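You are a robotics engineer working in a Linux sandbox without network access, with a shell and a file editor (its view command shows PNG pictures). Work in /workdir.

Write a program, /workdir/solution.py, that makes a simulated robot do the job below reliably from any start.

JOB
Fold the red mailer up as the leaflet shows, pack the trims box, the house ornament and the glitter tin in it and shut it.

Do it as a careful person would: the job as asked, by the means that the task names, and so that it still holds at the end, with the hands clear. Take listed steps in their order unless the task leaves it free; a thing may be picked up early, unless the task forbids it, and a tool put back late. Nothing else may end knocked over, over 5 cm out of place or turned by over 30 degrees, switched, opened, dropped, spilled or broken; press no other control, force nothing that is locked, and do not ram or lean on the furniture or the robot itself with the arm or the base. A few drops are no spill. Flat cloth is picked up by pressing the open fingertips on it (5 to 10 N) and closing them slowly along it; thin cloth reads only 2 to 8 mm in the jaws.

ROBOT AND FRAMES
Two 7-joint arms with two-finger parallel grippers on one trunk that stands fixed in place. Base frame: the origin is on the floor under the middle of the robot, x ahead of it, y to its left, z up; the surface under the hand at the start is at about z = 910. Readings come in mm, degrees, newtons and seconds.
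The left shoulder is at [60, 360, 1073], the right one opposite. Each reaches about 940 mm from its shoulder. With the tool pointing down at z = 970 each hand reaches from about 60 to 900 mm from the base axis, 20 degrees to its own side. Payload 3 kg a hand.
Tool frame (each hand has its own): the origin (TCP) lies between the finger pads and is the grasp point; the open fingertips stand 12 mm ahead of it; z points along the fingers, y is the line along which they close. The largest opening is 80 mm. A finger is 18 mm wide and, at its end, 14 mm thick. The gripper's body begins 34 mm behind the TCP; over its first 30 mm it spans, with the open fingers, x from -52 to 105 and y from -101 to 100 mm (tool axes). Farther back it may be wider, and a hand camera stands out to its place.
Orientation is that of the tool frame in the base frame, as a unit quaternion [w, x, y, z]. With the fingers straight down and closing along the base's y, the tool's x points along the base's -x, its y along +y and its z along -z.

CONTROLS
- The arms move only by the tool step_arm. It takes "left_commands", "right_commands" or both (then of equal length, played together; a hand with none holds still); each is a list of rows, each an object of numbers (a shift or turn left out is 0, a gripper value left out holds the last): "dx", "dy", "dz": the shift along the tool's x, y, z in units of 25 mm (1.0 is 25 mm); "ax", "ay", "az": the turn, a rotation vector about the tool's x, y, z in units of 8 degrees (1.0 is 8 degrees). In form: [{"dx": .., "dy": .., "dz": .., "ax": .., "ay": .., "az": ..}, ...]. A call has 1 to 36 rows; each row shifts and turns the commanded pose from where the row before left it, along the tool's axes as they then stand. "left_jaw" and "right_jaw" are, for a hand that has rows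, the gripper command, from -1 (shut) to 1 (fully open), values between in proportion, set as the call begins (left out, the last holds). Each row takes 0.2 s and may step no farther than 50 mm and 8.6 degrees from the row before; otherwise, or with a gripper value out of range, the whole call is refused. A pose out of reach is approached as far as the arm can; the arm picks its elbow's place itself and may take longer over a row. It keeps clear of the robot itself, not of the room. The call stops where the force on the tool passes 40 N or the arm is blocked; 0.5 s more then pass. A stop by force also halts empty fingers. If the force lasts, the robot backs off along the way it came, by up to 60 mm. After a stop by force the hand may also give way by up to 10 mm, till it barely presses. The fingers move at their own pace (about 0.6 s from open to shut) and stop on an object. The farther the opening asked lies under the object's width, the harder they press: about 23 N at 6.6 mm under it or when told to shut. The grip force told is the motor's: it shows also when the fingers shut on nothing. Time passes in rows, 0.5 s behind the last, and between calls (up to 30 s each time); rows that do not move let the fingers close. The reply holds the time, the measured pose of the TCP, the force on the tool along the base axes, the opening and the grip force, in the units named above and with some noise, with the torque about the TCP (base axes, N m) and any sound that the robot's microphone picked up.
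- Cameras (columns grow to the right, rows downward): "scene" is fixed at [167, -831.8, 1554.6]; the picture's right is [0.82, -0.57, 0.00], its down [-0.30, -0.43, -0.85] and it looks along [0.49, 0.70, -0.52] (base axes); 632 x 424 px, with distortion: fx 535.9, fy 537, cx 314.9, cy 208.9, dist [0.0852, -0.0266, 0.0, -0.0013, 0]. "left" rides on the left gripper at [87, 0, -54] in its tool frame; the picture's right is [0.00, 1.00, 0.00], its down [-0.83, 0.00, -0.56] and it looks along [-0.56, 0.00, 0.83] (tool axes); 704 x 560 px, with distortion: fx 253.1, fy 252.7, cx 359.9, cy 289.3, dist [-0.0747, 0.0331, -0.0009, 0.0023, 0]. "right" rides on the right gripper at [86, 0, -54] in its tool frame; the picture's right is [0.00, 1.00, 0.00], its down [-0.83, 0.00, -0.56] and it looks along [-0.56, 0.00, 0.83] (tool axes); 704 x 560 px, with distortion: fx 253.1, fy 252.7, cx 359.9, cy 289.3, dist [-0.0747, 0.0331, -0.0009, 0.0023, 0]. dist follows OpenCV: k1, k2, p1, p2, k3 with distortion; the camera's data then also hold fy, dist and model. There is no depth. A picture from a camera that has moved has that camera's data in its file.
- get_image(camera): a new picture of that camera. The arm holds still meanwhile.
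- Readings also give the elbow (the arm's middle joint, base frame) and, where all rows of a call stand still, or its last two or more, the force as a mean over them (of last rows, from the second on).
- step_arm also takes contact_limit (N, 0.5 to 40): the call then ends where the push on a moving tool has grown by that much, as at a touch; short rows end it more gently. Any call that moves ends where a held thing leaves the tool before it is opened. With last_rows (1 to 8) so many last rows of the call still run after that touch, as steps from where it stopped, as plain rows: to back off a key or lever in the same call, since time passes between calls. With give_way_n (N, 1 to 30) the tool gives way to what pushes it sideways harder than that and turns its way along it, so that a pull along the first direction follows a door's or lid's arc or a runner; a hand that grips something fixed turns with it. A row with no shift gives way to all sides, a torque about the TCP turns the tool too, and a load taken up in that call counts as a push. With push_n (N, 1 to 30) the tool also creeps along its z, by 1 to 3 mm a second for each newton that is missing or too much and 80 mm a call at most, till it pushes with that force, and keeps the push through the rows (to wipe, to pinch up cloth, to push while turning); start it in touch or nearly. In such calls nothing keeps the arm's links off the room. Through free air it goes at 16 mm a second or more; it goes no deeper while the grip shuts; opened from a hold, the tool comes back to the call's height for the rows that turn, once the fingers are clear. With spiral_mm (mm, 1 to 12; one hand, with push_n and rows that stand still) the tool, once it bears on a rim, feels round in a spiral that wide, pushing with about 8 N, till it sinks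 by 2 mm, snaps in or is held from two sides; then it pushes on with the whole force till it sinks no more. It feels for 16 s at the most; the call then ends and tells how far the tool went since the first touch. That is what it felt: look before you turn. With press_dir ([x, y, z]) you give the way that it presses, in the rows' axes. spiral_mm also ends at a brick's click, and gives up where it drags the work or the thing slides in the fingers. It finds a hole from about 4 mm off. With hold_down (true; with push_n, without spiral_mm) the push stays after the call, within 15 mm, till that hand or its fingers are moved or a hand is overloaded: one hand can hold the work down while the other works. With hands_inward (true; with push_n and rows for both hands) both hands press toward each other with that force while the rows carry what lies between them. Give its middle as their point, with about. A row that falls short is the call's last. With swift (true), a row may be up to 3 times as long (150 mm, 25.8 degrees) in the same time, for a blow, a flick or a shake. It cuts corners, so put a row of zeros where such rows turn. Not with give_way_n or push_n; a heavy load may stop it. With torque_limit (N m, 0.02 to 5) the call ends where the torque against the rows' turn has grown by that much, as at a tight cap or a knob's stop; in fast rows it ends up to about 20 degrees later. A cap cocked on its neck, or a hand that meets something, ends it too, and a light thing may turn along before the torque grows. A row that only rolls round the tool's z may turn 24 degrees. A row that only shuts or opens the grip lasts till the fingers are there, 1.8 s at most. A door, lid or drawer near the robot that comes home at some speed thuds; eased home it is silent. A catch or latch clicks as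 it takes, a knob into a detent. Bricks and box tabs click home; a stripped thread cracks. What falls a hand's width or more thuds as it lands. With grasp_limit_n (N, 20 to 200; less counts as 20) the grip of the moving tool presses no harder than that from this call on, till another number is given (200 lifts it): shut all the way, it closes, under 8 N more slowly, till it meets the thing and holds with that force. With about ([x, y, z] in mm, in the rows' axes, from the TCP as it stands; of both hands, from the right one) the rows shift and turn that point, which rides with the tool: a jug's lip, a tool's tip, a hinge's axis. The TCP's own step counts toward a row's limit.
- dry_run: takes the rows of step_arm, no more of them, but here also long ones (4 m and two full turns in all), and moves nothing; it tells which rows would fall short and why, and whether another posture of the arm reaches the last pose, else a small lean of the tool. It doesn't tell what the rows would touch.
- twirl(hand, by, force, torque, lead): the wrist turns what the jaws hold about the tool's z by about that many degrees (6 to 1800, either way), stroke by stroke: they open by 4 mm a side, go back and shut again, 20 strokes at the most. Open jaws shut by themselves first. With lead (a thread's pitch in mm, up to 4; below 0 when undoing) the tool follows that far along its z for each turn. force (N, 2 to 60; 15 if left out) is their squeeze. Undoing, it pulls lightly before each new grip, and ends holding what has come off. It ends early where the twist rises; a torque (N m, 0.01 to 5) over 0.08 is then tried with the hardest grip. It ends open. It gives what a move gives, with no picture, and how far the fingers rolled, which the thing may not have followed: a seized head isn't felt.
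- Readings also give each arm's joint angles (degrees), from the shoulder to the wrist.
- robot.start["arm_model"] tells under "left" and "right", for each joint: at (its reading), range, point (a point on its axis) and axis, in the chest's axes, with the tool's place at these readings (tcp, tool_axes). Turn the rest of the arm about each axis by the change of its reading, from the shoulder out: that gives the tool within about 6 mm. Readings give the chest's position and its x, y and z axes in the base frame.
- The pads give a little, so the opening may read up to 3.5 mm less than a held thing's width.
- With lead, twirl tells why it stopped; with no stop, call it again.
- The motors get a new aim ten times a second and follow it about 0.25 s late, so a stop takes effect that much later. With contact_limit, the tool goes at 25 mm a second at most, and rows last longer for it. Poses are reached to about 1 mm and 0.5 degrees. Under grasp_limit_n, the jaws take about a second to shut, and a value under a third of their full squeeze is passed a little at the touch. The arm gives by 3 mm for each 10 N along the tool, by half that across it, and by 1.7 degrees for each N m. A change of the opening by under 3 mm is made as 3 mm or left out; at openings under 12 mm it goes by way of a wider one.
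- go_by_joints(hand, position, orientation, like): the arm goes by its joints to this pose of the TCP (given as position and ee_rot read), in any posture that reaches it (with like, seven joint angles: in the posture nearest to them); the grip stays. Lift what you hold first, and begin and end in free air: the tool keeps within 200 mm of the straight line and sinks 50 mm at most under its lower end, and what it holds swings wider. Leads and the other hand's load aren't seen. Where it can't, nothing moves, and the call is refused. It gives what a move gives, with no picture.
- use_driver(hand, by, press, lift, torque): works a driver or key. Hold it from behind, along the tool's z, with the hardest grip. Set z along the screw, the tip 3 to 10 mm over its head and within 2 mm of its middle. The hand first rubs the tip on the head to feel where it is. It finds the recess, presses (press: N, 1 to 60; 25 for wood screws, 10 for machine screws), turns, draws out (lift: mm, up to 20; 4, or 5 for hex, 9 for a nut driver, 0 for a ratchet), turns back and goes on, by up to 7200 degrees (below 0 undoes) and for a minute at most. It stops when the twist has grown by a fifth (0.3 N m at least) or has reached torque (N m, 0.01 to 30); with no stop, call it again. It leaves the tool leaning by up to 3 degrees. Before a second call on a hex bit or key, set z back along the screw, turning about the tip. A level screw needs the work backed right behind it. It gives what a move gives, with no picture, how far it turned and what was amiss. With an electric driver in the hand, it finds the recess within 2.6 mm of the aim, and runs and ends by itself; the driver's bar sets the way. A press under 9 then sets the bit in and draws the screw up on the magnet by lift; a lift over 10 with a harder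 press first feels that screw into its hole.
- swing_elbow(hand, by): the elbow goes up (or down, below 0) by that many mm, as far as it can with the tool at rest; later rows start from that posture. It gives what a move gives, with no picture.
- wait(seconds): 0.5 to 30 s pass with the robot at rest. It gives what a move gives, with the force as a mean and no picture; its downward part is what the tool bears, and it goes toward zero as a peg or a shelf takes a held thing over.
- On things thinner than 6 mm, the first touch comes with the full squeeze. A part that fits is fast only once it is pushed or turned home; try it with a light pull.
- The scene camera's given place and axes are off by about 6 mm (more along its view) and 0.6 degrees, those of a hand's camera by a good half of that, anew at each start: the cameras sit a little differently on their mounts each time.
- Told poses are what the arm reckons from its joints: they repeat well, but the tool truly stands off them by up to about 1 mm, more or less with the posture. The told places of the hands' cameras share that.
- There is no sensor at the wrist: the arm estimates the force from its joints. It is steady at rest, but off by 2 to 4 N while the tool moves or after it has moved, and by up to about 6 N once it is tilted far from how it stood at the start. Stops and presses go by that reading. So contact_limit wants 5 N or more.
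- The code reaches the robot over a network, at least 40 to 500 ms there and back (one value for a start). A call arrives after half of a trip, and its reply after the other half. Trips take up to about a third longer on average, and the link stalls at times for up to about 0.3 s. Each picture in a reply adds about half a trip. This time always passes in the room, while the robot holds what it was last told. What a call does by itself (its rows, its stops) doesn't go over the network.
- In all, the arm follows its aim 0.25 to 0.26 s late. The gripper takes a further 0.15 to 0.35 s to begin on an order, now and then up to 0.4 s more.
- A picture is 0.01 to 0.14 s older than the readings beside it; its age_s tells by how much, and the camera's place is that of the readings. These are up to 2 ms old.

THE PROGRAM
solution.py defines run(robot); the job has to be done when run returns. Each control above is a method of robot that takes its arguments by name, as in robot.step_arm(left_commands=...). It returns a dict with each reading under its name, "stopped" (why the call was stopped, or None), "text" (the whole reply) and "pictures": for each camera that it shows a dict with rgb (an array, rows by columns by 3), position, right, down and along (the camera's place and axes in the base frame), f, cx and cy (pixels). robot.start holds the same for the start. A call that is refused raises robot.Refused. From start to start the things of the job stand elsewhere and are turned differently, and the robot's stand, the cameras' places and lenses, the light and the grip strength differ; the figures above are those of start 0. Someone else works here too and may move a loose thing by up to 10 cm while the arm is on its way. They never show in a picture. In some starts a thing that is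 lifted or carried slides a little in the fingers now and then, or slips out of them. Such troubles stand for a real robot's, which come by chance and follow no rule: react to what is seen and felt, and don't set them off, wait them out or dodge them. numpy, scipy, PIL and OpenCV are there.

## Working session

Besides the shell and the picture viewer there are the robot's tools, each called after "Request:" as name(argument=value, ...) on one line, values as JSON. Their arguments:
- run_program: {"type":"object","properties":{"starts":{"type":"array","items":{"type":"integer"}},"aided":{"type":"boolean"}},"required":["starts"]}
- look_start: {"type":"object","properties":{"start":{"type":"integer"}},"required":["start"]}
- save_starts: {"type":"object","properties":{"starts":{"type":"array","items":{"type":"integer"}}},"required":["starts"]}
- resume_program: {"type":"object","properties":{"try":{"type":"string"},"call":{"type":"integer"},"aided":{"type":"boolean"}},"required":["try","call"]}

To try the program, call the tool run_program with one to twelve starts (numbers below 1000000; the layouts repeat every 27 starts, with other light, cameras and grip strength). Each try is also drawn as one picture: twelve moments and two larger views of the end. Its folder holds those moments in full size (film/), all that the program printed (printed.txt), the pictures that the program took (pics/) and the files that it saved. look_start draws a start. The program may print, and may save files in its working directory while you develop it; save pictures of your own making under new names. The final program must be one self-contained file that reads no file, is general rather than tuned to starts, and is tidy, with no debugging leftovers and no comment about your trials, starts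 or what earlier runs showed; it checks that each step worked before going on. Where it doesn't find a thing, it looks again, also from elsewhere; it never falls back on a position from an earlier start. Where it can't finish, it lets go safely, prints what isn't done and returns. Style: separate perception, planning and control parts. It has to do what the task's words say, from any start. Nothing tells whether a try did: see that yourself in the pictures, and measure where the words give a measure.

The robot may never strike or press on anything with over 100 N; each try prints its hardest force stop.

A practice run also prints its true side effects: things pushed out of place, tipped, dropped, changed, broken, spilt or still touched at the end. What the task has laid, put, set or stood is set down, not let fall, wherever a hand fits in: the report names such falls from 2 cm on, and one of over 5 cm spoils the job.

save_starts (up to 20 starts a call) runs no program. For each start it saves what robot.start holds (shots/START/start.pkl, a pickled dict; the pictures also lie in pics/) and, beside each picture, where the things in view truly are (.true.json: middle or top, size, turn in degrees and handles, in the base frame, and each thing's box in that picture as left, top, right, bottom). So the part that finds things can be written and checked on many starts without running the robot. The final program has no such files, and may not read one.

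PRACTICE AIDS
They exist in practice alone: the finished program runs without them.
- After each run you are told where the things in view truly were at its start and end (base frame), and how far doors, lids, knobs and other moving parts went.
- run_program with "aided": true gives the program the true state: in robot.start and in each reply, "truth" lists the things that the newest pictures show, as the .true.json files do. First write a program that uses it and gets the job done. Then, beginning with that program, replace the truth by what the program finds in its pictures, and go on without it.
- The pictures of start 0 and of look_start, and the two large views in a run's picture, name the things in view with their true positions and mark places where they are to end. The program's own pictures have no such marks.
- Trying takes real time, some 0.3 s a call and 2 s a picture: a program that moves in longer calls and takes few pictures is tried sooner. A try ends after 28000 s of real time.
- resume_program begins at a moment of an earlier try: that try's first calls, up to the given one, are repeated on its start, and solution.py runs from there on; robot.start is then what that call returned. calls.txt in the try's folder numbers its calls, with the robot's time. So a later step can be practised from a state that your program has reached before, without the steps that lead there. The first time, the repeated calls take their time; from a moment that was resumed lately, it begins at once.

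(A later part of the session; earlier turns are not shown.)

```bash
cd /workdir && cat src/p7_fold.py
```

```text
class Job(Layout):
    """The leaflet's steps and the packing. Each begins and ends with the hands at their lookouts."""

    TRIES = 10
    ELSEWHERE = ((0, 0), (0, 0), (20, 20), (-15, -20), (25, -10), (-15, 25))

    def begin(self):
        """Looks again after a setback, and brings the mailer back to where the hands work best; or
        a little elsewhere, if they have lacked room or reach there."""
        if self.setbacks:
            self.look()
        ahead, aside = self.ELSEWHERE[self.cramps % len(self.ELSEWHERE)]
        aside *= (4 if "left inner" in self.world.locked else 1) * np.sign(130 - self.work_pose[1, 3])
        goal = shift(ahead, aside) @ self.work_pose
        off = inverse(goal) @ self.world.mailer
        if np.linalg.norm(off[:2, 3]) > 15 or abs(yaw_of(off)) > 9:
            hand = "right" if self.world.state["y"] < 130 else "left"
            pose = self.hold_side(hand) if self.world.state["left wing"] > 45 else self.hold_front(hand, 30, 44)
            self.arms.move({each: [goal @ mirrored(pose if each == hand else LOOKOUTS[0], side)]
                            for each, side in SIDES.items()}, step=10)
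            self.world.expect(goal)
            self.let_go(hand)
            self.look()

    def raise_front_wall(self):
        self.look()
        if self.world.state["front"] < 20 and self.setbacks:
            self.lay_out()
            self.look()
        if self.world.state["front"] < 78:
            self.lift_front_wall(0 if self.world.state["front"] < 60 else 40)
        self.require(["front"], 78, 95)
        self.work_pose = self.room.handy_pose(self.work_pose[1, 3])

    def lift_front_wall(self, first):
        """Lifts the wall, from that angle on, and creases it well past upright."""
        start = shift(y=-30) @ front_lift(first, 5)
        self.arms.take_posture("right", ELBOW_OUT)
        self.approach("left", raised(BASE_HOLD, 70), jaw=OPEN)
        self.approach("right", raised(start, 100), start, jaw=OPEN)
        self.check_place("left")
        self.hold_down("left", BASE_HOLD)
        self.go("right", front_lift(first, 5), step=8)
        self.go("right", *[front_lift(a) for a in (*range(0, 30, 3), *range(30, 141, 5)) if a >= first])
        angle = self.crease("right", "front", front_lift, FRONT_FINGER, range(146, 176, 3), 148)
        self.go("right", *[front_lift(a, 3) for a in range(angle - 5, 70, -5)])
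        self.arms.forget("right")
        self.go("right", shift(60, 0, 80) @ self.here("right"))
        self.arms.ease_off("left", 80)
        self.look({"front": 84, "right front ear": -5, "left front ear": -5})

    def raise_back_wall(self):
        self.begin()
        if self.world.state["back"] < 76:
            self.crease_back_wall(self.world.state["back"])
        self.require(["back"], 76, 95)

    def crease_back_wall(self, angle):
        """Raises the wall from that angle, by the lid, and creases it well past upright."""
        if angle < 40:
            self.lift_by_wing(max(angle, 0))
            self.hold_down("right", MIDDLE_HOLD)
            self.go("left", *[folded(("back", a)) @ wing_pinch(10) for a in (*range(58, 77, 3), *range(73, 54, -3))])
            self.arms.ease_off("right", 90)
            self.go("right", raised(FLAP_HOLD, 70), raised(FLAP_HOLD, 50))
            self.arms.forget("right")
            angle = 55
        else:
            self.approach("right", raised(FLAP_HOLD, 70), jaw=60)
            self.approach("left", shift(x=70) @ lid_lever(angle - 6), lid_lever(angle - 6), jaw=OPEN)
        self.hold_down("right", FLAP_HOLD)
        self.go("left", lid_lever(angle), jaw=OPEN, step=12)
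        self.go("left", *map(lid_lever, sweep(angle + 3, 143, 4)))
        self.arms.ease_off("right", 120)
        way = [shift(110, 0, 65) @ back_press(125), raised(back_press(125), 30)]
        self.go("right", *way, back_press(122), jaw=0, settle=True)
        self.go("right", *map(back_press, range(126, 151, 3)))
        angle = self.crease("right", "back", back_press, FRONT_PAD, sweep(153, 168, 2.5), 148.5)
        self.go("right", *map(back_press, np.arange(angle - 4, 122, -4)), *way[::-1], shift(90, 0, 35) @ way[0])
        self.arms.forget("right")
        self.go("left", *map(lid_lever, range(140, 73, -6)))
        self.go("left", shift(x=70) @ self.here("left"), settle=True)
        self.look({"back": 83, "lid": 0, "right back ear": -8, "left back ear": -8})

    def lift_by_wing(self, back):
        """Rolls the blank up by its front wall so that the left hand can pinch a wing, and lays it
        down again with the lid raised. back: the back wall's angle so far."""
        def wing(roll, pitch, fold, *pinch):
            return tipped(roll, -END_U, pitch) @ folded(("back", max(fold, back))) @ wing_pinch(*pinch)

        def over_base(pitch):
            return shift(*apply(tipped(0, 1, pitch), (30, -3, CARD)) - (30, -3, CARD)) @ MIDDLE_HOLD

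        catch, shares = wing(26, -11, 0, 0, -47, -10, 165), sweep(0, 1, 1 / 15)[1:]
        self.approach("left", backed(catch, 70), jaw=OPEN)
        grip = self.hold_front("right", 30)
        self.go("right", *[tipped(26 * k, END_U, 5 * k) @ grip for k in sweep(0.1, 1, 0.1)])
        self.go("left", catch, step=10)
        self.go_both(right=[tipped(26 - 26 * k, END_U, 5 + 5 * k) @ grip for k in shares],
                     left=[wing(26 - 26 * k, 43 * k - 11, 10 * k, 10 * k, 47 * k - 47, 15 * k - 10, 165 + 18 * k)
                           for k in shares])
        self.shut_on_card("left")
        self.let_go("right", 50, 70)
        self.go("right", raised(over_base(32), 60), raised(over_base(32), 2), jaw=60)
        self.go_both(right=[raised(over_base(32 - 32 * k), 1) for k in shares],
                     left=[wing(0, 32 - 32 * k, 10 + 46 * k, 10) for k in shares])

    def fold_ears(self, hand):
        self.begin()
        state = self.world.state
        ears = {f"{hand} back ear": self.fold_back_ear, f"{hand} front ear": self.fold_front_ear}
        open_ears = [ear for ear in ears if state[ear] < 58]
        if open_ears:
            self.hold_front(OTHER[hand], 72, 54, 29)
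            for ear in open_ears:
                ears[ear](hand, state[PANELS[ear][0]])
            self.let_go(OTHER[hand])
            self.look({**dict.fromkeys(open_ears, 70), "back": state["back"] - 2})
        self.require(ears, 58, 100)

    def fold_back_ear(self, hand, wall):
        def beside(skew, out, off):
            way = folded(("back", wall), ("back ear", 32))[:3, :3] @ (out, 0, off)
            return shift(*way) @ back_ear_pinch(32, wall, skew)

        self.approach(hand, raised(beside(25, 65, 8), 50), beside(25, 50, 8), jaw=OPEN)
        self.go(hand, beside(25, 17, 8), beside(25, 15, -6), beside(38, 0, -6), step=10)
        self.go(hand, back_ear_pinch(32, wall), jaw=0)
        self.shut_on_card(hand)
        self.go(hand, *[back_ear_pinch(a, np.interp(a, (32, 50), (wall, 80))) for a in sweep(38, 90, 6)])
        self.go(hand, *[shift(x=-4) @ back_ear_pinch(90, 80)] * 3, jaw=14)
        pushing = back_ear_pinch(90, 80, 27)
        self.go(hand, shift(x=-8) @ pushing, shift(x=-36) @ pushing, step=5)
        way_out = ((-28, -9, 0), (-14, -15, 1), (4, -17, 2), (14, -17, 4), (14, -30, 50))
        self.go(hand, *[shift(*offset) @ pushing for offset in way_out], step=8)
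        self.arms.forget(hand)

    def fold_front_ear(self, hand, wall):
        start, end = front_ear_pinch(22, wall), front_ear_pinch(122, wall)
        self.go(hand, shift(x=45) @ backed(start, 90), backed(start, 70), jaw=60, settle=True)
        self.go(hand, start, step=15)
        self.arms.set_jaws(hand, 5.5)
        self.go(hand, *[front_ear_pinch(a, wall) for a in sweep(27, 122, 5.3)])
        self.go(hand, *[end @ shift(y=7)] * 2, jaw=14)
        self.go(hand, *[end @ shift(y=10)] * 2)
        self.go(hand, *[front_ear_pinch(a, wall) for a in sweep(122, 76, 6.6)])
        self.let_go(hand, 24)
        self.go(hand, shift(60, 0, 40) @ self.here(hand))

    def roll_side(self, hand):
        if not self.setbacks:
            self.arms.clicks = 0
        self.begin()
        if f"{hand} inner" in self.world.locked:
            return
        if self.world.state[f"{hand} outer"] > 80:
            self.approach(hand, raised(side_pinch(28, 46), 80), side_pinch(28, 46), jaw=34)
            self.lock_side(hand)
        elif hand == "right":
            self.roll_first_side()
        else:
            self.roll_second_side()
        self.look()

    def roll_first_side(self):
        """The right side, with both walls held upright so that their ears let the top down."""
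        grip = self.hold_front("left", 45)
        self.raise_side("right", grip, END_U)
        self.go("left", folded(("front", 90 - self.world.state["front"])) @ grip, step=3)
        self.go("right", *map(side_roll, range(68, 153, 4)))
        self.let_go("left", 20)
        self.go("left", shift(40, 0, 170) @ self.here("left"), shift(30, -40, 70) @ lid_prop(90), jaw=0)
        self.go("left", raised(lid_prop(63), 50), lid_prop(63))
        slack = self.arms.force("left")
        self.go("left", lid_prop(91), step=10)
        try:
            if np.linalg.norm(self.arms.force("left") - slack) > 8:      # the back ear is caught on the top's end
                self.go("right", *map(side_roll, (*range(148, 131, -4), *range(132, 153, 4))))
            self.roll_inner_wall("right")
        finally:
            self.go("left", lid_prop(86), raised(lid_prop(86), 55), shift(120, -100, 55) @ lid_prop(86))
            self.arms.forget("left")
        self.lock_side("right")

    def roll_second_side(self):
        """The left side, whose ears are pressed in further first, now that the walls are stiff."""
        grip = self.hold_front("right", 58)
        for wall in ("back", "front"):
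            near = shift(x=18) @ ear_press(wall, 70)
            clear = shift(25, -15 * (wall == "back"), 45) @ near
            self.retire("left")
            self.approach("left", clear, near, jaw=OPEN)
            self.go("left", *[ear_press(wall, a) for a in (*range(62, 163, 5), *range(155, 60, -8))], near, clear)
            self.arms.forget("left")
        self.retire("left")
        self.raise_side("left", grip, 100)
        self.go("left", *map(side_roll, range(68, 153, 4)))
        self.let_go("right", 20)
        self.go("right", shift(120, 0, 40) @ self.here("right"))
        self.arms.forget("right")
        self.roll_inner_wall("left")
        self.lock_side("left")

    def raise_side(self, hand, grip, pivot):
        """Rolls the mailer up for a finger to get under the side flap, which stays on the finger as
        the mailer is laid down again."""
        roll, shares = bearing(np.sqrt((pivot + 220) ** 2 - 140 ** 2), 140), sweep(0, 1, 1 / 15)[1:]
        under = side_catch(roll, -pivot, 0, 30)
        self.go(hand, make_pose(LOBBY, under), jaw=ROLL_OPENING)
        self.go(hand, shift(36, 0, 35) @ under, settle=True)
        self.go(OTHER[hand], *[tipped(roll * k, pivot) @ grip for k in sweep(0.1, 1, 0.1)])
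        self.go(hand, under, step=15)
        self.go_both(**{OTHER[hand]: [tipped(roll - roll * k, pivot) @ grip for k in shares],
                        hand: [side_catch(roll - roll * k, -pivot, 65 * k * (0.7 + 0.3 * k), 30 - 30 * k)
                               for k in shares]})
        if self.arms.force(OTHER[hand])[2] > 12:
            raise Trouble("the mailer has slid in the fingers")

    def roll_inner_wall(self, hand):
        self.go(hand, *map(side_roll, range(156, 237, 4)))
        if self.arms.force(hand)[2] > 14:
            raise Trouble(f"the {hand} wall didn't roll in")
        for opening in (38, 28):
            self.go(hand, *[side_pinch(opening, 49, 18)] * 3, jaw=opening)
        self.go(hand, *[side_pinch(14, 46)] * 3, jaw=18)

    def lock_side(self, hand):
        """Pinches the inner wall to the outer one, time and again, and presses its tabs into the slots."""
        arms = self.arms
        for pinches in range(24):
            self.go(hand, *[side_pinch(11, 46)] * 4, jaw=0)
            if arms.opening(hand) < 5:
                self.let_go(hand)
                raise Trouble(f"the {hand} wall isn't between the fingers")
            if arms.opening(hand) < 9.7 + 0.03 * pinches:
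                self.go(hand, *[side_pinch(11, 42)] * 2, jaw=14)
                arms.set_jaws(hand, 8.6)
                self.press_wall(hand, 31, lambda: arms.clicks)
            if arms.clicks:
                break
            arms.set_jaws(hand, arms.opening(hand) + 5, rows=2)
        arms.forget(hand)
        self.go(hand, *[side_pinch(11, 42)] * 2, jaw=16)
        self.press_wall(hand, 30, lambda: arms.force(hand)[2] > 24)
        self.let_go(hand)
        if not arms.clicks:
            raise Trouble(f"the {hand} wall's tabs didn't click home")
        self.world.state.update(rolled_side(hand), front=88, back=89)
        self.world.locked.update(rolled_side(hand))

    def press_wall(self, hand, force, enough):
        """Presses on the side wall's top with the palm, with up to that force, till it is enough."""
        z = 34.0
        for _ in range(7):
            self.go(hand, *[side_pinch(11, z)] * 3)
            if enough():
                break
            z -= np.clip((force - self.arms.force(hand)[2]) / 2, -2, 6)
        self.go(hand, *[side_pinch(11, 41)] * 3)

    def pack(self, name):
        world = self.world
        if self.setbacks:
            for hand in SIDES:
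                self.stand_by(hand)
            self.look()
            self.seek(name)
        if not self.is_packed(name):
            self.begin()
            self.put_in(name)
        world.packed[name] = inverse(world.mailer) @ world.things[name]
        self.look()

    def put_in(self, name):
        """Lays a thing in its slot; or in the middle, on top, if another has slipped out of its own."""
        arms, world = self.arms, self.world
        strays = sum(abs(pose[0, 3] - SLOT_U * SLOTS[other]) > 9 for other, pose in world.packed.items())
        side = 0 if strays else SLOTS[name]
        hand, grasp = self.pick_up(name, plain=True)
        facing = turn("z", -90 - yaw_of(grasp))
        end = world.mailer @ raised(slot_pose(side), (0, 3, 20)[strays]) @ facing @ grasp
        lean = np.clip(world.state["back"] + world.state["lid"] + world.state["tuck"] / 5 - 90, 0, 6)

        def over(height, way):                   # the hand goes up and down along the lid, which may lean forward
            return shift(*world.mailer[:3, :3] @ (-side * way, -height * sin(lean), height)) @ end

        self.carry(hand, name, grasp, shift(*-20 * world.mailer[:3, 1]) @ over(95, 12), over(84, 12))
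        self.check_place(*SIDES)
        arms.move({hand: [over(12, 8), over(2, 0), end]}, step=12, carrying=True)
        width = arms.opening(hand)
        arms.move({hand: [end] * 4}, {hand: width + 7})
        world.things[name] = world.mailer @ shift(SLOT_U * side, 3, CARD) @ facing
        arms.forget(hand)
        if side:                                 # the inner finger nudges it out, to make room for the third
            arms.move({hand: [end, end, over(0, -1.5), over(0, -3), over(0, -3)]}, {hand: width - 1})
            arms.move({hand: [over(0, 1.5)] * 2}, {hand: width + 5})
        arms.move({hand: [over(25, 6), over(90, 12), over(90, 12)]}, step=15)
        arms.forget(hand)
        if not world.track_thing([arms.view(hand)], name) or not self.is_packed(name):
            raise Trouble(f"the {name} isn't seen in the box")

    def is_packed(self, name):
        u, v, _ = apply(inverse(self.world.mailer), self.world.things[name][:3, 3])
        return abs(u) < OUTER_U - 20 and abs(v) < BACK_V - 15

    def fold_wings(self):
        self.work_pose = self.room.handy_pose(min(self.work_pose[1, 3], 100))
        self.begin()
        for hand in ("left", "right"):
            if self.world.state[f"{hand} wing"] < 86:
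                self.fold_wing(hand)
        self.require(["left wing", "right wing"], 86, 105)

    def fold_wing(self, hand):
        self.hold_front(OTHER[hand], 42, 44)
        start = shift(y=12) @ wing_press(0)
        self.approach(hand, shift(50, -50, 60) @ start, shift(45, 0, 20) @ start, start, jaw=OPEN)
        self.go(hand, *map(wing_press, (*range(0, 100, 6), *range(102, 175, 4), *range(168, 70, -8))),
                shift(30, -20, 20) @ wing_press(72))
        self.arms.forget(hand)
        self.let_go(OTHER[hand], distance=110)
        self.look({f"{hand} wing": 91})

    def fold_tuck(self):
        self.begin()
        state = self.world.state
        if state["tuck"] < 42:
            self.crease_tuck(state["lid"], state["tuck"])
        self.require(["tuck"], 42)

    def hold_left_wall(self):
        self.approach("left", shift(90, 0, 90) @ TOP_HOLD, raised(TOP_HOLD, 20), jaw=70)
        self.check_place("left")
        self.hold_down("left", TOP_HOLD, 18)

    def leave_left_wall(self):
        self.arms.ease_off("left", 8)
        self.go("left", shift(70, 0, 30) @ self.here("left"))
        self.arms.forget("left")

    def crease_tuck(self, lid, angle):
        """Pinches the tuck flap, which stands at that angle, and folds it with the lid drawn back."""
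        start, first = tuck_pinch(lid, angle), max(angle, 15 - lid)
        self.approach("right", shift(30, -40, 10) @ backed(start, 50), backed(start, 50), jaw=50)
        self.hold_left_wall()
        self.go("right", start, step=15)
        self.go("right", *[tuck_pinch(lid, first)] * 3, jaw=0)
        self.shut_on_card("right")
        self.go("right", *[tuck_pinch(lid - (lid + 11) * k, first + (102 - first) * k) for k in sweep(0, 1, 1 / 17)])
        rest = max(lid - 40, 0)
        self.go("right", *[tuck_pinch(rest - (rest + 11) * k, 54 + 48 * k) for k in sweep(7 / 8, 0, 1 / 8)])
        self.let_go("right", 30, 45)
        self.leave_left_wall()
        self.look({"lid": rest, "tuck": 50})

    def clear_side_walls(self):
        """Draws things that have slid to a side wall out of the way of the lid's wings."""
        world = self.world
        for _ in range(4):
            name = max(world.packed, key=world.outer_edge)
            last, excess = world.packed[name], world.outer_edge(name) - (WING_U - CARD)
            if excess < 0 or world.state["lid"] > 12:
                return
            hand, start = "right" if last[0, 3] > 0 else "left", thing_drag(abs(last[0, 3]) - 17)
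            end, way = shift(x=-excess - 5) @ start, (shift(0, -30, 110), shift(0, -7, 45), shift(z=4))
            self.approach(hand, way[0] @ start, jaw=OPEN)
            self.check_place(*SIDES)
            self.go(hand, way[1] @ start, way[2] @ start, step=12, settle=True)
            self.go(hand, raised(start, -3), raised(start, -3), raised(end, -3), raised(end, -3), way[2] @ end, step=2)
            self.go(hand, way[1] @ end, way[0] @ end, step=15)
            self.arms.forget(hand)
            self.look()
            if world.packed[name] is last:       # it lies under another thing and can't be measured
                world.packed[name] = shift(x=-SIDES[hand] * (excess + 5)) @ last

    def shut_lid(self):
        if self.setbacks:
            self.fold_tuck()
        self.clear_side_walls()
        lid, tuck = self.world.state["lid"], self.world.state["tuck"]
        inside = lid > 80 or lid > 58 and tuck > 90
        stroke = list(map(lid_press, sweep(lid - 4, 93, 0.9))) if inside else closing_stroke(lid, min(tuck, 75))
        self.approach("right", shift(40, -70, 35) @ stroke[0], raised(stroke[0], 25), jaw=STRADDLE)
        self.hold_left_wall()
        self.go("right", *stroke, *stroke[-1:] * 10, step=10)
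        felt = min(lid_reached(self.here("right", True)), 91)
        self.go("right", raised(stroke[-1], 90), step=10)
        self.arms.forget("right")
        self.leave_left_wall()
        self.look({"lid": felt, "tuck": 179 - felt})
        if felt < 88:
            raise Trouble(f"the lid resists at {felt:.0f} degrees")
        self.require(["lid"], 87)

    def steps(self):
        return [("find the mailer and the things", self.survey),
                ("lay the blank out", self.lay_out),
                ("raise the front wall", self.raise_front_wall),
                ("raise the back wall", self.raise_back_wall),
                *[(f"fold the {hand} ears in", partial(self.fold_ears, hand)) for hand in ("left", "right")],
                *[(f"roll the {hand} wall in", partial(self.roll_side, hand)) for hand in ("right", "left")],
                *[(f"pack the {name}", partial(self.pack, name)) for name in SLOTS],
                ("fold the lid's wings", self.fold_wings),
                ("fold the tuck flap", self.fold_tuck),
                ("shut the lid", self.shut_lid)]

    def attempt(self, name, step):
        """Does a step. After a trouble the hands go back to free air and the step begins anew, with
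        a new look. Tells whether it got done."""
        self.cramps = 0
        for self.setbacks in range(self.TRIES):
            try:
                step()
                return True
            except Trouble as trouble:
                print(f"Trying to {name}: {trouble}.")
                self.cramps += isinstance(trouble, OutOfReach)
                self.arms.go_back()
        return False

    def give_up(self):
        """Leaves the hands open and clear of everything."""
        for hand in SIDES:
            with suppress(Trouble):
                self.arms.set_jaws(hand, OPEN)
                self.stand_by(hand)
```

```bash
cd /workdir && cat src/p6_job.py src/p5_control.py
```

```text
# =================================================================================================
# The job
# =================================================================================================

OTHER = {"right": "left", "left": "right"}
SURVEY = ((0, 70, -100, 20, 240), (-40, 80, -160, 32, 230), (-40, 170, 115, -20, 250))
SEARCH = ((600, -150), (720, -50), (520, -280), (620, 250), (700, -300), (700, 400))


class Worker:
    """Looks and moves relative to the mailer. A left hand's poses are the right one's, mirrored."""

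    def __init__(self, robot):
        self.arms, self.world = Arms(robot), World(910.0)
        self.room = self.work_pose = None
        self.setbacks = 0                        # how often the present step has gone wrong
        self.cramps = 0                          # and how often that was for lack of room or reach

    def at(self, hand, pose):
        return self.world.mailer @ mirrored(pose, SIDES[hand])

    def go(self, hand, *poses, jaw=None, **options):
        self.arms.move({hand: [self.at(hand, pose) for pose in poses]},
                       None if jaw is None else {hand: jaw}, **options)

    def go_both(self, **paths):
        self.arms.move({hand: [self.at(hand, pose) for pose in poses] for hand, poses in paths.items()})

    def here(self, hand, measured=False):
        pose = self.arms.pose(hand) if measured else self.arms.aim[hand]
        return mirrored(inverse(self.world.mailer) @ pose, SIDES[hand])

    def approach(self, hand, *poses, jaw):
        """From free air to the first pose, which the hand turns for in the lobby, and on."""
        self.go(hand, make_pose(LOBBY, poses[0]), jaw=jaw)
        self.arms.forget(hand)
        self.go(hand, *poses, settle=True)

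    def retire(self, hand, lookout=LOOKOUTS[0]):
        """From free air to the lookout."""
        here = self.here(hand)
        if np.abs(here - lookout).max() > 12:
            far = np.linalg.norm(here[:3, 3] - LOOKOUTS[0][:3, 3]) > 70
            lobby = make_pose((*LOBBY[:2], max(LOBBY[2], here[2, 3])), here)
            self.go(hand, *[lobby] * int(far), lookout, lookout)
        self.arms.forget(hand)
        self.arms.take_posture(hand, ELBOW_UP)

    def look(self, moved=None):
        """Brings the hands to their lookouts and measures the mailer, with more views if it isn't as
        expected. moved: crease: the angle it should now have."""
        world, views, moved = self.world, [], moved or {}
        suspects = sorted(CREASES, key=lambda name: name not in moved) if self.setbacks else moved
        for lookout, cameras in zip(LOOKOUTS, (SIDES, (*SIDES, "scene"))):
            for hand in SIDES:
                self.retire(hand, lookout)
            views += [self.arms.view(camera) for camera in cameras]
            state, share = world.track(views, moved, suspects)
            if share > 0.62 and all(abs(state[name] - moved.get(name, world.state[name])) < 15 for name in CREASES):
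                break
        if share < 0.6:
            raise Trouble("the mailer isn't seen as it should be")
        world.accept(state)
        world.track_packed(views)

    def drift(self, *hands):
        """How far the hands' cameras show the mailer off its place, and the share of its rims found."""
        state, share = self.world.locate([self.arms.view(hand) for hand in hands], self.world.state)
        return np.linalg.norm(mailer_pose(state)[:3, 3] - self.world.mailer[:3, 3]), share

    def check_place(self, *hands):
        """Makes sure, just before a touch, that the mailer is still where it was measured."""
        distance, share = self.drift(*hands)
        if share > 0.55 and distance > 6:
            raise Trouble("the mailer has moved")
        if share < 0.35 and not self.setbacks:
            raise Trouble("the mailer isn't seen where it was")

    def shut_on_card(self, hand, least=1.5, most=8.0):
        if not least < self.arms.set_jaws(hand, 0) < most:
            raise Trouble(f"the {hand} hand missed the card")

    def hold_front(self, hand, u, height=34.0, pitch=0.0):
        """Pinches the front wall. Gives the hand's pose."""
        pose = front_pinch(u, self.world.state["front"], height, pitch)
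        self.approach(hand, make_pose((u + 20, FRONT_V - 10, 160), pose), raised(pose, 70), jaw=36)
        self.check_place(hand)
        self.go(hand, pose, step=15, settle=True)
        self.shut_on_card(hand)
        return pose

    def hold_side(self, hand):
        """Pinches the hand's own side wall, once that is rolled in. Gives the hand's pose."""
        self.approach(hand, shift(x=60) @ backed(SIDE_HOLD, 90), backed(SIDE_HOLD, 60), jaw=34)
        self.check_place(hand)
        self.go(hand, SIDE_HOLD, step=15, settle=True)
        self.shut_on_card(hand, 5, 13)
        return SIDE_HOLD

    def let_go(self, hand, opening=30.0, distance=60.0):
        self.arms.set_jaws(hand, opening, rows=3)
        self.go(hand, backed(self.here(hand), distance))
        self.arms.forget(hand)

    def hold_down(self, hand, pose, force=25.0):
        self.arms.press(hand, self.at(hand, pose), force)

    def crease(self, hand, wall, pose_at, tool_point, angles, goal):
        """Presses a wall on through the angles till it is at the goal or resists. Gives the last."""
        for angle in angles:
            self.go(hand, pose_at(angle), pose_at(angle))
            if fold_reached(self.here(hand, True), tool_point, wall) > goal or self.arms.force(hand)[2] > 20:
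                break
        return angle

    def require(self, names, least, most=180):
        for name in names:
            if not least <= self.world.state[name] <= most:
                raise Trouble(f"the {name} stands at {self.world.state[name]:.0f} degrees")


class Layout(Worker):
    """Surveys the counter, moves the things about and lays the blank out at the counter's edge."""

    def overlook(self, station):
        """Both hands look at the flat blank from one of the survey's stations."""
        ahead, aside, azimuth, pitch, distance = station
        x, y, z = np.clip(apply(self.world.mailer, BLANK_MIDDLE), (520, 0, 0), (640, 180, 2000))
        poses = {hand: placed((x + ahead, y - side * aside, z), downward(side * azimuth, pitch), (0, 0, distance))
                 for hand, side in SIDES.items()}
        self.travel(**poses)
        return [self.arms.view(hand) for hand in SIDES]

    def travel(self, **poses):
        """Up, over and down."""
        aim = self.arms.aim
        self.arms.move({hand: [risen(hand, aim[hand], 0.9 * max(pose[2, 3] - aim[hand][2, 3], 0)), pose, pose, pose]
                        for hand, pose in poses.items()}, settle=True)
        self.arms.forget(*poses)

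    def stand_by(self, hand, aside=380):
        self.travel(**{hand: placed((430, 10 - aside * SIDES[hand], self.world.state["z"] + 290), downward(180))})

    def glance(self, place, azimuth, pitch, y):
        """A view from a place overhead, in a list: by the hand that works at that y, or else by the
        other one. The list is empty if neither gets there."""
        for hand in sorted(SIDES, key=lambda hand: SIDES[hand] * (y - 150)):
            with suppress(OutOfReach):
                self.stand_by(OTHER[hand])
                self.travel(**{hand: placed(place, downward(azimuth * SIDES[hand], pitch))})
                return [self.arms.view(hand)]
        return []

    def survey(self):
        world = self.world
        first = [self.arms.view(*pair) for pair in self.arms.robot.start["pictures"].items()]
        world.state, _ = search_blank(first, world.state)
        views = [view for station in SURVEY for view in self.overlook(station)] + [self.arms.view("scene")]
        world.state, _ = search_blank(views, world.state)
        if not world.calibrate(views):
            raise Trouble("the flat blank wasn't found")
        edge = find_counter_edge(views + first, world.state)
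        if edge is None:
            raise Trouble("the counter's edge wasn't found")
        for aside in (190, 380):
            self.stand_by("right", aside)
            views.append(self.arms.view("right"))
        for name in world.find_things(views, THINGS):
            views += self.seek(name)
        self.room = Room(carve_heights(views + first, world.state), world.state["z"], edge).without(world.things)
        self.work_pose = choose_work_pose(self.room)

    def seek(self, name):
        """Looks for a thing from above, where it was last and here and there. Gives the views."""
        world, views, stations = self.world, [], list(SEARCH)
        if name in world.things:
            x, y = world.things[name][:2, 3]
            stations.insert(0, (min(x - 30, 700), y))
        for x, y in stations:
            latest = self.glance((x, y, world.state["z"] + 290), 180, 10, y)
            views += latest
            if found := latest and not world.find_things(latest, [name]):
                break
        if found or name in world.things and world.find_fallen(views, name):
            near = self.look_down(name)          # in a single view a thing on its edge can pass for a flat one
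            if found and world.track_thing(near, name) or world.find_fallen(near, name):
                return views
        raise Trouble(f"the {name} wasn't found")

    def look_down(self, name):
        """Two views straight down, beside a thing."""
        x, y, z = self.world.things[name][:3, 3]
        views = [view for ahead, aside in ((-50, -50), (0, 50))
                 for view in self.glance((min(x + ahead, 790), y + aside, z + 260), -20, -35, y)]
        if not views:
            raise OutOfReach(f"no hand gets over the {name}")
        return views

    def look_round(self, name):
        """Sees more exactly how much room there is round a thing."""
        views, state = self.look_down(name), self.world.state
        self.room = self.room.lowered(np.minimum(carve_heights(views, state),
                                                 slope_heights(views, state, self.world.things[name][:2, 3])))
        if not self.world.track_thing(views, name):
            self.seek(name)

    def look_at_blank(self):
        views = self.overlook(SURVEY[0])
        state, share = self.world.locate(views, self.world.state)
        if share < 0.7:
            views += self.overlook(SURVEY[1])
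            state, share = self.world.locate(views, search_blank(views, state)[0])
        if share < 0.6:
            raise Trouble("the flat blank wasn't found")
        self.world.expect(mailer_pose(state))

    def room_for(self, name, state=None, but=None):
        """The room with the mailer and the other things in it."""
        others = {other: pose for other, pose in self.world.things.items() if other not in (name, but)}
        return self.room.holding(others, state or self.world.state)

    def routes(self, name, hand, end, points, loaded=False):
        """Ways for the hand to a pose, the best first."""
        start, places = self.arms.aim[hand], [LOBBY]
        if loaded:
            places += itertools.product((190, 240, 290), (-25, 30), (start[2, 3] - self.room.z, 115))
        detours = [apply(self.world.mailer, np.multiply(place, (side, 1, 1))) for place in places
                   for side in (1, -1) if place is LOBBY or side * (self.world.state["y"] - start[1, 3]) > 0]
        ways = plan_routes(self.room_for(name), hand, start, end, points, [start[:3, 3]] * loaded + detours, loaded)
        return [poses for cost, poses in ways if cost < ways[0][0] + 8]

    def choose_grasp(self, name, plain, sequel=None):
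        """The hand, its grasp in the thing's frame and its way there; None if none has room.
        sequel(hand, grasp): the ranked ways to go on from a grasp."""
        pose = self.world.things[name]
        grasps = plan_grasps(self.room_for(name), name, pose, plain)
        if sequel:
            grasps = ranked([(cost + way[0], hand, grasp) for cost, hand, grasp in thinned(grasps, pose)
                             for way in sequel(hand, grasp)[:1]], np.inf)
        for _, hand, grasp in grasps[:12]:
            self.stand_by(OTHER[hand])
            route = self.routes(name, hand, way_down(pose @ grasp)[0], hand_points(GRASP_OPENING))[0]
            if self.arms.reaches({hand: route + way_down(pose @ grasp)}):
                return hand, grasp, route
        return None

    def come_over(self, hand, name, route, dazzled=False):
        """Takes the route to above a thing. Tells whether that is still where it was. dazzled: glare
        hides it from there, and views from elsewhere have just shown it in its place."""
        before = self.world.things[name]
        self.arms.move({hand: [*route, route[-1]]}, {hand: GRASP_OPENING}, settle=True)
        self.arms.forget(hand)
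        if not self.world.track_thing([self.arms.view(hand)], name) and not dazzled:
            self.seek(name)
            return False
        return displacement(name, before, self.world.things[name]) < 10

    def pick_up(self, name, plain, sequel=None):
        """Takes a thing, with a plain grasp or with any; makes room for that first if need be.
        Gives the hand and its pose in the thing's frame."""
        looked, dazzled, wary = False, False, True
        for _ in range(8):
            place = self.world.things[name]
            if self.world.standing_height(name):
                self.topple(name)
            elif choice := self.choose_grasp(name, plain, sequel):
                hand, grasp, route = choice
                if not self.come_over(hand, name, route, dazzled):
                    dazzled = displacement(name, place, self.world.things[name]) < 10
                    continue
                try:
                    if self.grip(hand, name, grasp, wary):
                        return hand, grasp
                    wary = False
                except Blocked:
                    self.map_obstacle(hand, name)
            elif not looked:
                self.look_round(name)
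                looked = True
            elif plain and self.choose_grasp(name, False):
                self.park(name, self.room.reserving([], self.work_pose))
            else:
                self.make_room(name)
        raise Trouble(f"the {name} could not be taken")

    def grip(self, hand, name, grasp, wary):
        """From above a thing down to it and, with it, up a little. Tells whether it was caught.
        wary: a last look from close by has to show it in its place."""
        arms, world, place = self.arms, self.world, self.world.things[name]
        above, near, pose = way_down(place @ grasp)
        arms.move({hand: [near]}, step=10, contact_limit=12, settle=True)
        if not wary or world.track_thing([arms.view(hand)], name) and displacement(name, place, world.things[name]) < 8:
            arms.move({hand: [pose]}, step=8, contact_limit=12)
            if 44 < arms.set_jaws(hand, 0, rows=5) < 64:
                arms.move({hand: [raised(pose, 10), near]}, step=15, carrying=True)
< truncated lines 298-346 >
...f.routes(name, hand, raised(way_down(poses[0])[0], 30), hand_points(0))[0]
        if not arms.reaches({hand: route + poses}):
            return False
        arms.move({hand: route}, {hand: 0}, settle=True)
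        arms.move({hand: way_down(poses[0])}, step=10)
        arms.move({hand: poses}, step=5)
        arms.move({hand: way_down(poses[-2])[::-1]}, step=15, settle=True)
        arms.forget(hand)
        return True

    def carry(self, hand, name, grasp, *poses):
        load = apply(inverse(grasp), thing_points(name) - (0, 0, 8))
        routes = self.routes(name, hand, poses[0], np.vstack([hand_points(50), load]), loaded=True)
        route = next((route for route in routes[:8] if self.arms.reaches({hand: route})), routes[0])
        self.arms.move({hand: [*route, *poses[1:], poses[-1]]}, step=25, carrying=True, settle=True)

    def park(self, name, taken):
        """Sets a thing down where it is out of the way and easy to take."""
        arms, things = self.arms, self.world.things

        def spots(hand, grasp):
            later = self.room_for(name, open_box(self.work_pose))
            return plan_parking(self.room_for(name), later, taken, name, things[name], hand, grasp)

        hand, grasp = self.pick_up(name, False, spots)
        spot = next((spot for _, spot in spots(hand, grasp)[:10] if arms.reaches({hand: way_down(spot @ grasp)})),
                    things[name])
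        above, near, pose = way_down(spot @ grasp)
        self.carry(hand, name, grasp, near)
        arms.move({hand: [raised(pose, 0.7)] * 2}, step=8, carrying=True)
        arms.set_jaws(hand, GRASP_OPENING)
        arms.forget(hand)
        things[name] = spot
        self.come_over(hand, name, [near, above])

    def lay_out(self):
        """Clears the way and slides the blank till its front wall stands out over the edge."""
        for name in THINGS if self.setbacks else ():
            self.seek(name)
        seen, unsettled = False, set() if self.setbacks else set(THINGS)
        for _ in range(24):
            off = inverse(self.work_pose) @ self.world.mailer
            arrived = abs(off[0, 3]) < 12 and -10 < off[1, 3] < 3 and abs(yaw_of(off)) < 2
            path = [self.world.mailer] if arrived else plan_slide(self.room, self.world.mailer, self.work_pose)
            taken = self.room.reserving(path, self.work_pose)
            gaps = {name: taken.clearance([pose], thing_points(name))[0] for name, pose in self.world.things.items()}
            movers = [name for name in sorted(gaps, key=gaps.get)
                      if gaps[name] < 4 or arrived and name in unsettled and self.is_awkward(name)]
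            if movers:
                self.park(movers[0], taken)
                unsettled.discard(movers[0])
                seen = False
            elif not seen:
                self.look_at_blank()
                seen = True
            elif arrived:
                return
            else:
                self.slide(path)
                seen = False
        raise Trouble("the blank didn't get to the counter's edge")

    def is_awkward(self, name):
        """Whether a thing will be hard to take once the box stands in the arm's way."""
        later = self.room_for(name, open_box(self.room.handy_pose(self.work_pose[1, 3])))
        return not ranked(plan_grasps(later, name, self.world.things[name], False), 2)

    def slide(self, path):
        """Slides the blank along as much of the path as the hands can with one hold, and as it follows."""
        arms = self.arms

        def cage(poses, gap, height=0.0):
            return {hand: [raised(pose @ notch_pose(*notch, gap), height) for pose in poses]
                    for hand, notch in notches.items()}

        for count, notches in plan_strokes(self.room.holding(self.world.things), path)[:8]:
            above, stroke = cage(path[:1], 5, 60), cage([*path[:count:3], path[count - 1]], 0)
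            if arms.reaches({hand: above[hand] + stroke[hand] for hand in SIDES}):
                break
        else:
            raise OutOfReach("the blank can't be slid from where it lies")
        arms.move(cage(path[:1] * 3, 5, 60), dict.fromkeys(SIDES, NOTCH_OPENING), settle=True)
        arms.forget(*SIDES)
        self.check_place(*SIDES)
        try:
            arms.move(cage(path[:1], 5, 5), step=15, settle=True)
            arms.move(cage(path[:1], 5, -0.4), step=2)
            arms.move(cage(path[:1], 0.8, -0.4), step=3)
            for stage in np.array_split(np.array(path[:count]), 1 + count // 5):
                arms.move(cage(stage, 0.8, -0.4), step=9, contact_limit=22)
                self.world.expect(stage[-1])
                if self.drift(*SIDES)[0] > 10:
                    break
            arms.move(cage(stage[-1:], 2, 6), step=3)
        finally:
            arms.move({hand: [raised(arms.aim[hand], 55)] for hand in SIDES}, step=20)
            arms.forget(*SIDES)

# =================================================================================================
# Control
# =================================================================================================

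class OutOfReach(Trouble):
    """The arm can't follow a path; nothing of its last part was moved."""


class Blocked(Trouble):
    """A hand has met something on its way."""


class LostGrip(Trouble):
    """What a hand held has left its fingers."""


def rotation_between(a, b):
    return Rotation.from_matrix(a[:3, :3].T @ b[:3, :3]).as_rotvec(degrees=True)


def lean_and_azimuth(pose, hand):
    """The hand's lean as a rotation vector, and its camera's azimuth within the wrist's range."""
    z = pose[:3, 2]
    axis = np.cross((0, 0, -1.0), z)
    size = np.linalg.norm(axis)
    lean = axis / max(size, 1e-9) * bearing(-z[2], size)
    x = Rotation.from_rotvec(-lean, degrees=True).apply(pose[:3, 0])
    lowest = (-70 if hand == "left" else -290) - 60 * z[1]
    return lean, (bearing(x[0], x[1]) - lowest) % 360 + lowest


def between(a, b, hand, step, swing=7.5, least=1):
    """Poses from a to b, no more than a step and a swing apart, b included."""
    way, rotation = b[:3, 3] - a[:3, 3], rotation_between(a, b)
    angle = np.linalg.norm(rotation)
    if angle < 25:
        def axes(k):
            return a[:3, :3] @ Rotation.from_rotvec(rotation * k, degrees=True).as_matrix()
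    else:
        (lean, azimuth), (end_lean, end_azimuth) = lean_and_azimuth(a, hand), lean_and_azimuth(b, hand)
        angle = abs(end_azimuth - azimuth) + np.linalg.norm(end_lean - lean)

        def axes(k):
            leaning = Rotation.from_rotvec(lean + (end_lean - lean) * k, degrees=True).as_matrix()
            return leaning @ downward(azimuth + (end_azimuth - azimuth) * k)[:3, :3]
    count = int(np.ceil(max(np.linalg.norm(way) / step, angle / swing, least) - 1e-6))
    return [make_pose(a[:3, 3] + way * k, axes(k)) for k in np.arange(1, count + 1) / count]


def rows_along(poses):
    rows = []
    for a, b in zip(poses, poses[1:]):
        values = [*apply(inverse(a), b[:3, 3]) / 25, *rotation_between(a, b) / 8]
        rows.append(dict(zip(("dx", "dy", "dz", "ax", "ay", "az"), map(float, values))))
    return rows


ELBOW_UP = (0, -25, 20, 143, 35, 36, -45)        # joint angles of either arm at its lookout
ELBOW_OUT = (-80, 45, 125, 142, -55, 40, 30)


class Arms:
    """Moves the hands along base frame poses and keeps the newest readings."""

    ROWS = 36

    def __init__(self, robot):
        self.robot, self.reading = robot, robot.start
        self.aim = {hand: self.pose(hand) for hand in SIDES}
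        self.asked = dict.fromkeys(SIDES, OPEN)
        self.leaning = {}                        # hand: how its aim was shifted to press straight
        self.trail = []                          # (poses, openings) that lead back to free air
        self.clicks = 0

    def pose(self, hand):
        quaternion = np.roll(self.reading[f"{hand}_ee_rot"], -1)
        return make_pose(self.reading[f"{hand}_position"], Rotation.from_quat(quaternion).as_matrix())

    def force(self, hand):
        return np.array(self.reading[f"{hand}_force"])

    def opening(self, hand):
        return self.reading[f"{hand}_gripper_width"]

    def view(self, camera, picture=None):
        if picture is None:
            reply = self.robot.get_image(camera=camera)
            self.clicks += "click" in self._heard(reply)
            picture = reply["pictures"][camera]
        hands = {hand: (self.pose(hand), self.opening(hand), np.array(self.reading[f"{hand}_elbow"]))
                 for hand in SIDES}
        return View(camera, picture, hands)

    def reaches(self, paths):
        """Whether the arms can follow the paths, told without moving."""
        return self._in_reach({f"{hand}_commands": rows_along([self.aim[hand], *poses[:self.ROWS]])
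                               for hand, poses in self._fill(paths, 120, 25).items()})

    def move(self, paths, jaws=None, step=40.0, settle=False, carrying=False, **options):
        """Moves each hand through its poses. jaws: the openings asked as the move begins.
        settle: the move ends in free air, where the aim can be set to the measured pose.
        carrying: it is a trouble if what the fingers hold leaves them."""
        ahead = self._fill(paths, step)
        openings = {f"{hand}_jaw": float(opening) * 2 / OPEN - 1 for hand, opening in (jaws or {}).items()}
        self.trail.append(({hand: [self.aim[hand]] for hand in paths}, dict(self.asked)))
        self.asked.update(jaws or {})
        while any(ahead.values()):
            commands = {f"{hand}_commands": rows_along([self.aim[hand], *poses[:self.ROWS]])
                        for hand, poses in ahead.items()}
            length = max(sum(np.abs(list(row.values())).sum() for row in rows) for rows in commands.values())
            if length > 2.5 and not self._in_reach(commands):
                raise OutOfReach(f"a move of the {' and '.join(paths)} hand is out of reach")
            try:
                self.reading = self.robot.step_arm(**commands, **openings, **options)
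            except self.robot.Refused as refusal:
                raise Trouble(f"a move was refused: {refusal}")
            self.clicks += "click" in self._heard(self.reading)
            stop = self.reading["stopped"]
            row = re.search(r"row (\d+)", stop or "")
            done = min(int(row.group(1)) - 1 if row else self.ROWS, len(next(iter(ahead.values()))) - bool(stop))
            for hand, poses in ahead.items():
                self.trail[-1][0][hand] += poses[:done]
                self.aim[hand] = self.trail[-1][0][hand][-1]
            ahead = {hand: poses[done:] for hand, poses in ahead.items()}
            if not stop:
                continue
            self.aim.update({hand: self.pose(hand) for hand in paths})
            if "held thing" not in stop:
                raise Blocked(stop.split(";")[0])
            if carrying:
                self.forget(*paths)
                raise LostGrip("the thing left the fingers")
            ahead = self._fill(ahead, step)
        if settle:
            self.aim.update({hand: self.pose(hand) for hand in paths})

    def take_posture(self, hand, joints):
        """Keeps the tool's pose, in free air, and bends the arm about as the joint angles say."""
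        if np.abs(np.subtract(self.reading[f"{hand}_joint angles"], joints)[[0, 2]]).max() < 45:
            return
        quaternion = np.roll(Rotation.from_matrix(self.aim[hand][:3, :3]).as_quat(), 1)
        try:
            self.reading = self.robot.go_by_joints(hand=hand, position=self.aim[hand][:3, 3].tolist(),
                                                   orientation=quaternion.tolist(), like=list(joints))
        except self.robot.Refused:
            return
        self.aim[hand] = self.pose(hand)

    def set_jaws(self, hand, opening, rows=4):
        """Gives the fingers time to get to the opening or to meet something. Tells where they are."""
        self.move({hand: [self.aim[hand]] * rows}, {hand: opening})
        return self.opening(hand)

    def press(self, hand, pose, force):
        """Presses down at the pose and stays so, without dragging what is under the fingers."""
        self.move({hand: [raised(pose, 3)]})
        options = dict(press_dir=[float(-a) for a in pose[2, :3]], hold_down=True)
        self.leaning[hand] = np.zeros(3)
        for push in (9, force):
            self.move({hand: [self.aim[hand]] * 5}, push_n=push, **options)
        self.leaning[hand] = self.force(hand) * (0.3, 0.3, 0)
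        self.move({hand: [shift(*self.leaning[hand]) @ self.aim[hand]] * 2}, push_n=force, **options)
        del self.trail[-3:]

    def ease_off(self, hand, height=20.0):
        """Ends a press."""
        start = shift(*-self.leaning.pop(hand)) @ self.aim[hand]
        try:
            self.move({hand: [raised(start, 9), raised(start, 9 + height)]}, step=3, settle=True)
        except Trouble:
            self.move({hand: [raised(self.aim[hand], height)]}, step=3, settle=True)
        self.trail.pop()

    def forget(self, *hands):
        """The hands are in free air, so their ways there need never be gone back."""
        for (poses, _), hand in itertools.product(self.trail, hands):
            poses.pop(hand, None)
        self.trail = [entry for entry in self.trail if entry[0]]

    def go_back(self):
        """Takes the hands back the way they came, opening them where they had closed."""
        for hand in list(self.leaning):
            self.ease_off(hand)
        trail = list(self.trail)
        for poses, openings in reversed(trail):
            try:
                self.move({hand: path[::-1] for hand, path in poses.items()}, step=20)
                for hand in poses:
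                    if openings[hand] > self.asked[hand]:
                        self.set_jaws(hand, openings[hand])
            except Trouble:
                continue
        self.trail = []

    def _fill(self, paths, step, swing=7.5):
        """Lists of poses, a row apart, that lead the hands through their paths in step."""
        filled = {hand: [self.aim[hand]] for hand in paths}
        for index in range(max(map(len, paths.values()))):
            legs = {hand: (filled[hand][-1], path[min(index, len(path) - 1)], hand, step, swing)
                    for hand, path in paths.items()}
            count = max(len(between(*leg)) for leg in legs.values())
            for hand, leg in legs.items():
                filled[hand] += between(*leg, count)
        return {hand: poses[1:] for hand, poses in filled.items()}

    def _in_reach(self, commands):
        try:
            return self.robot.dry_run(**commands)["text"].startswith("every row is in reach")
        except self.robot.Refused:
            return False

    @staticmethod
    def _heard(reply):
        return "".join(line for line in reply["text"].splitlines() if line.startswith("heard"))
```

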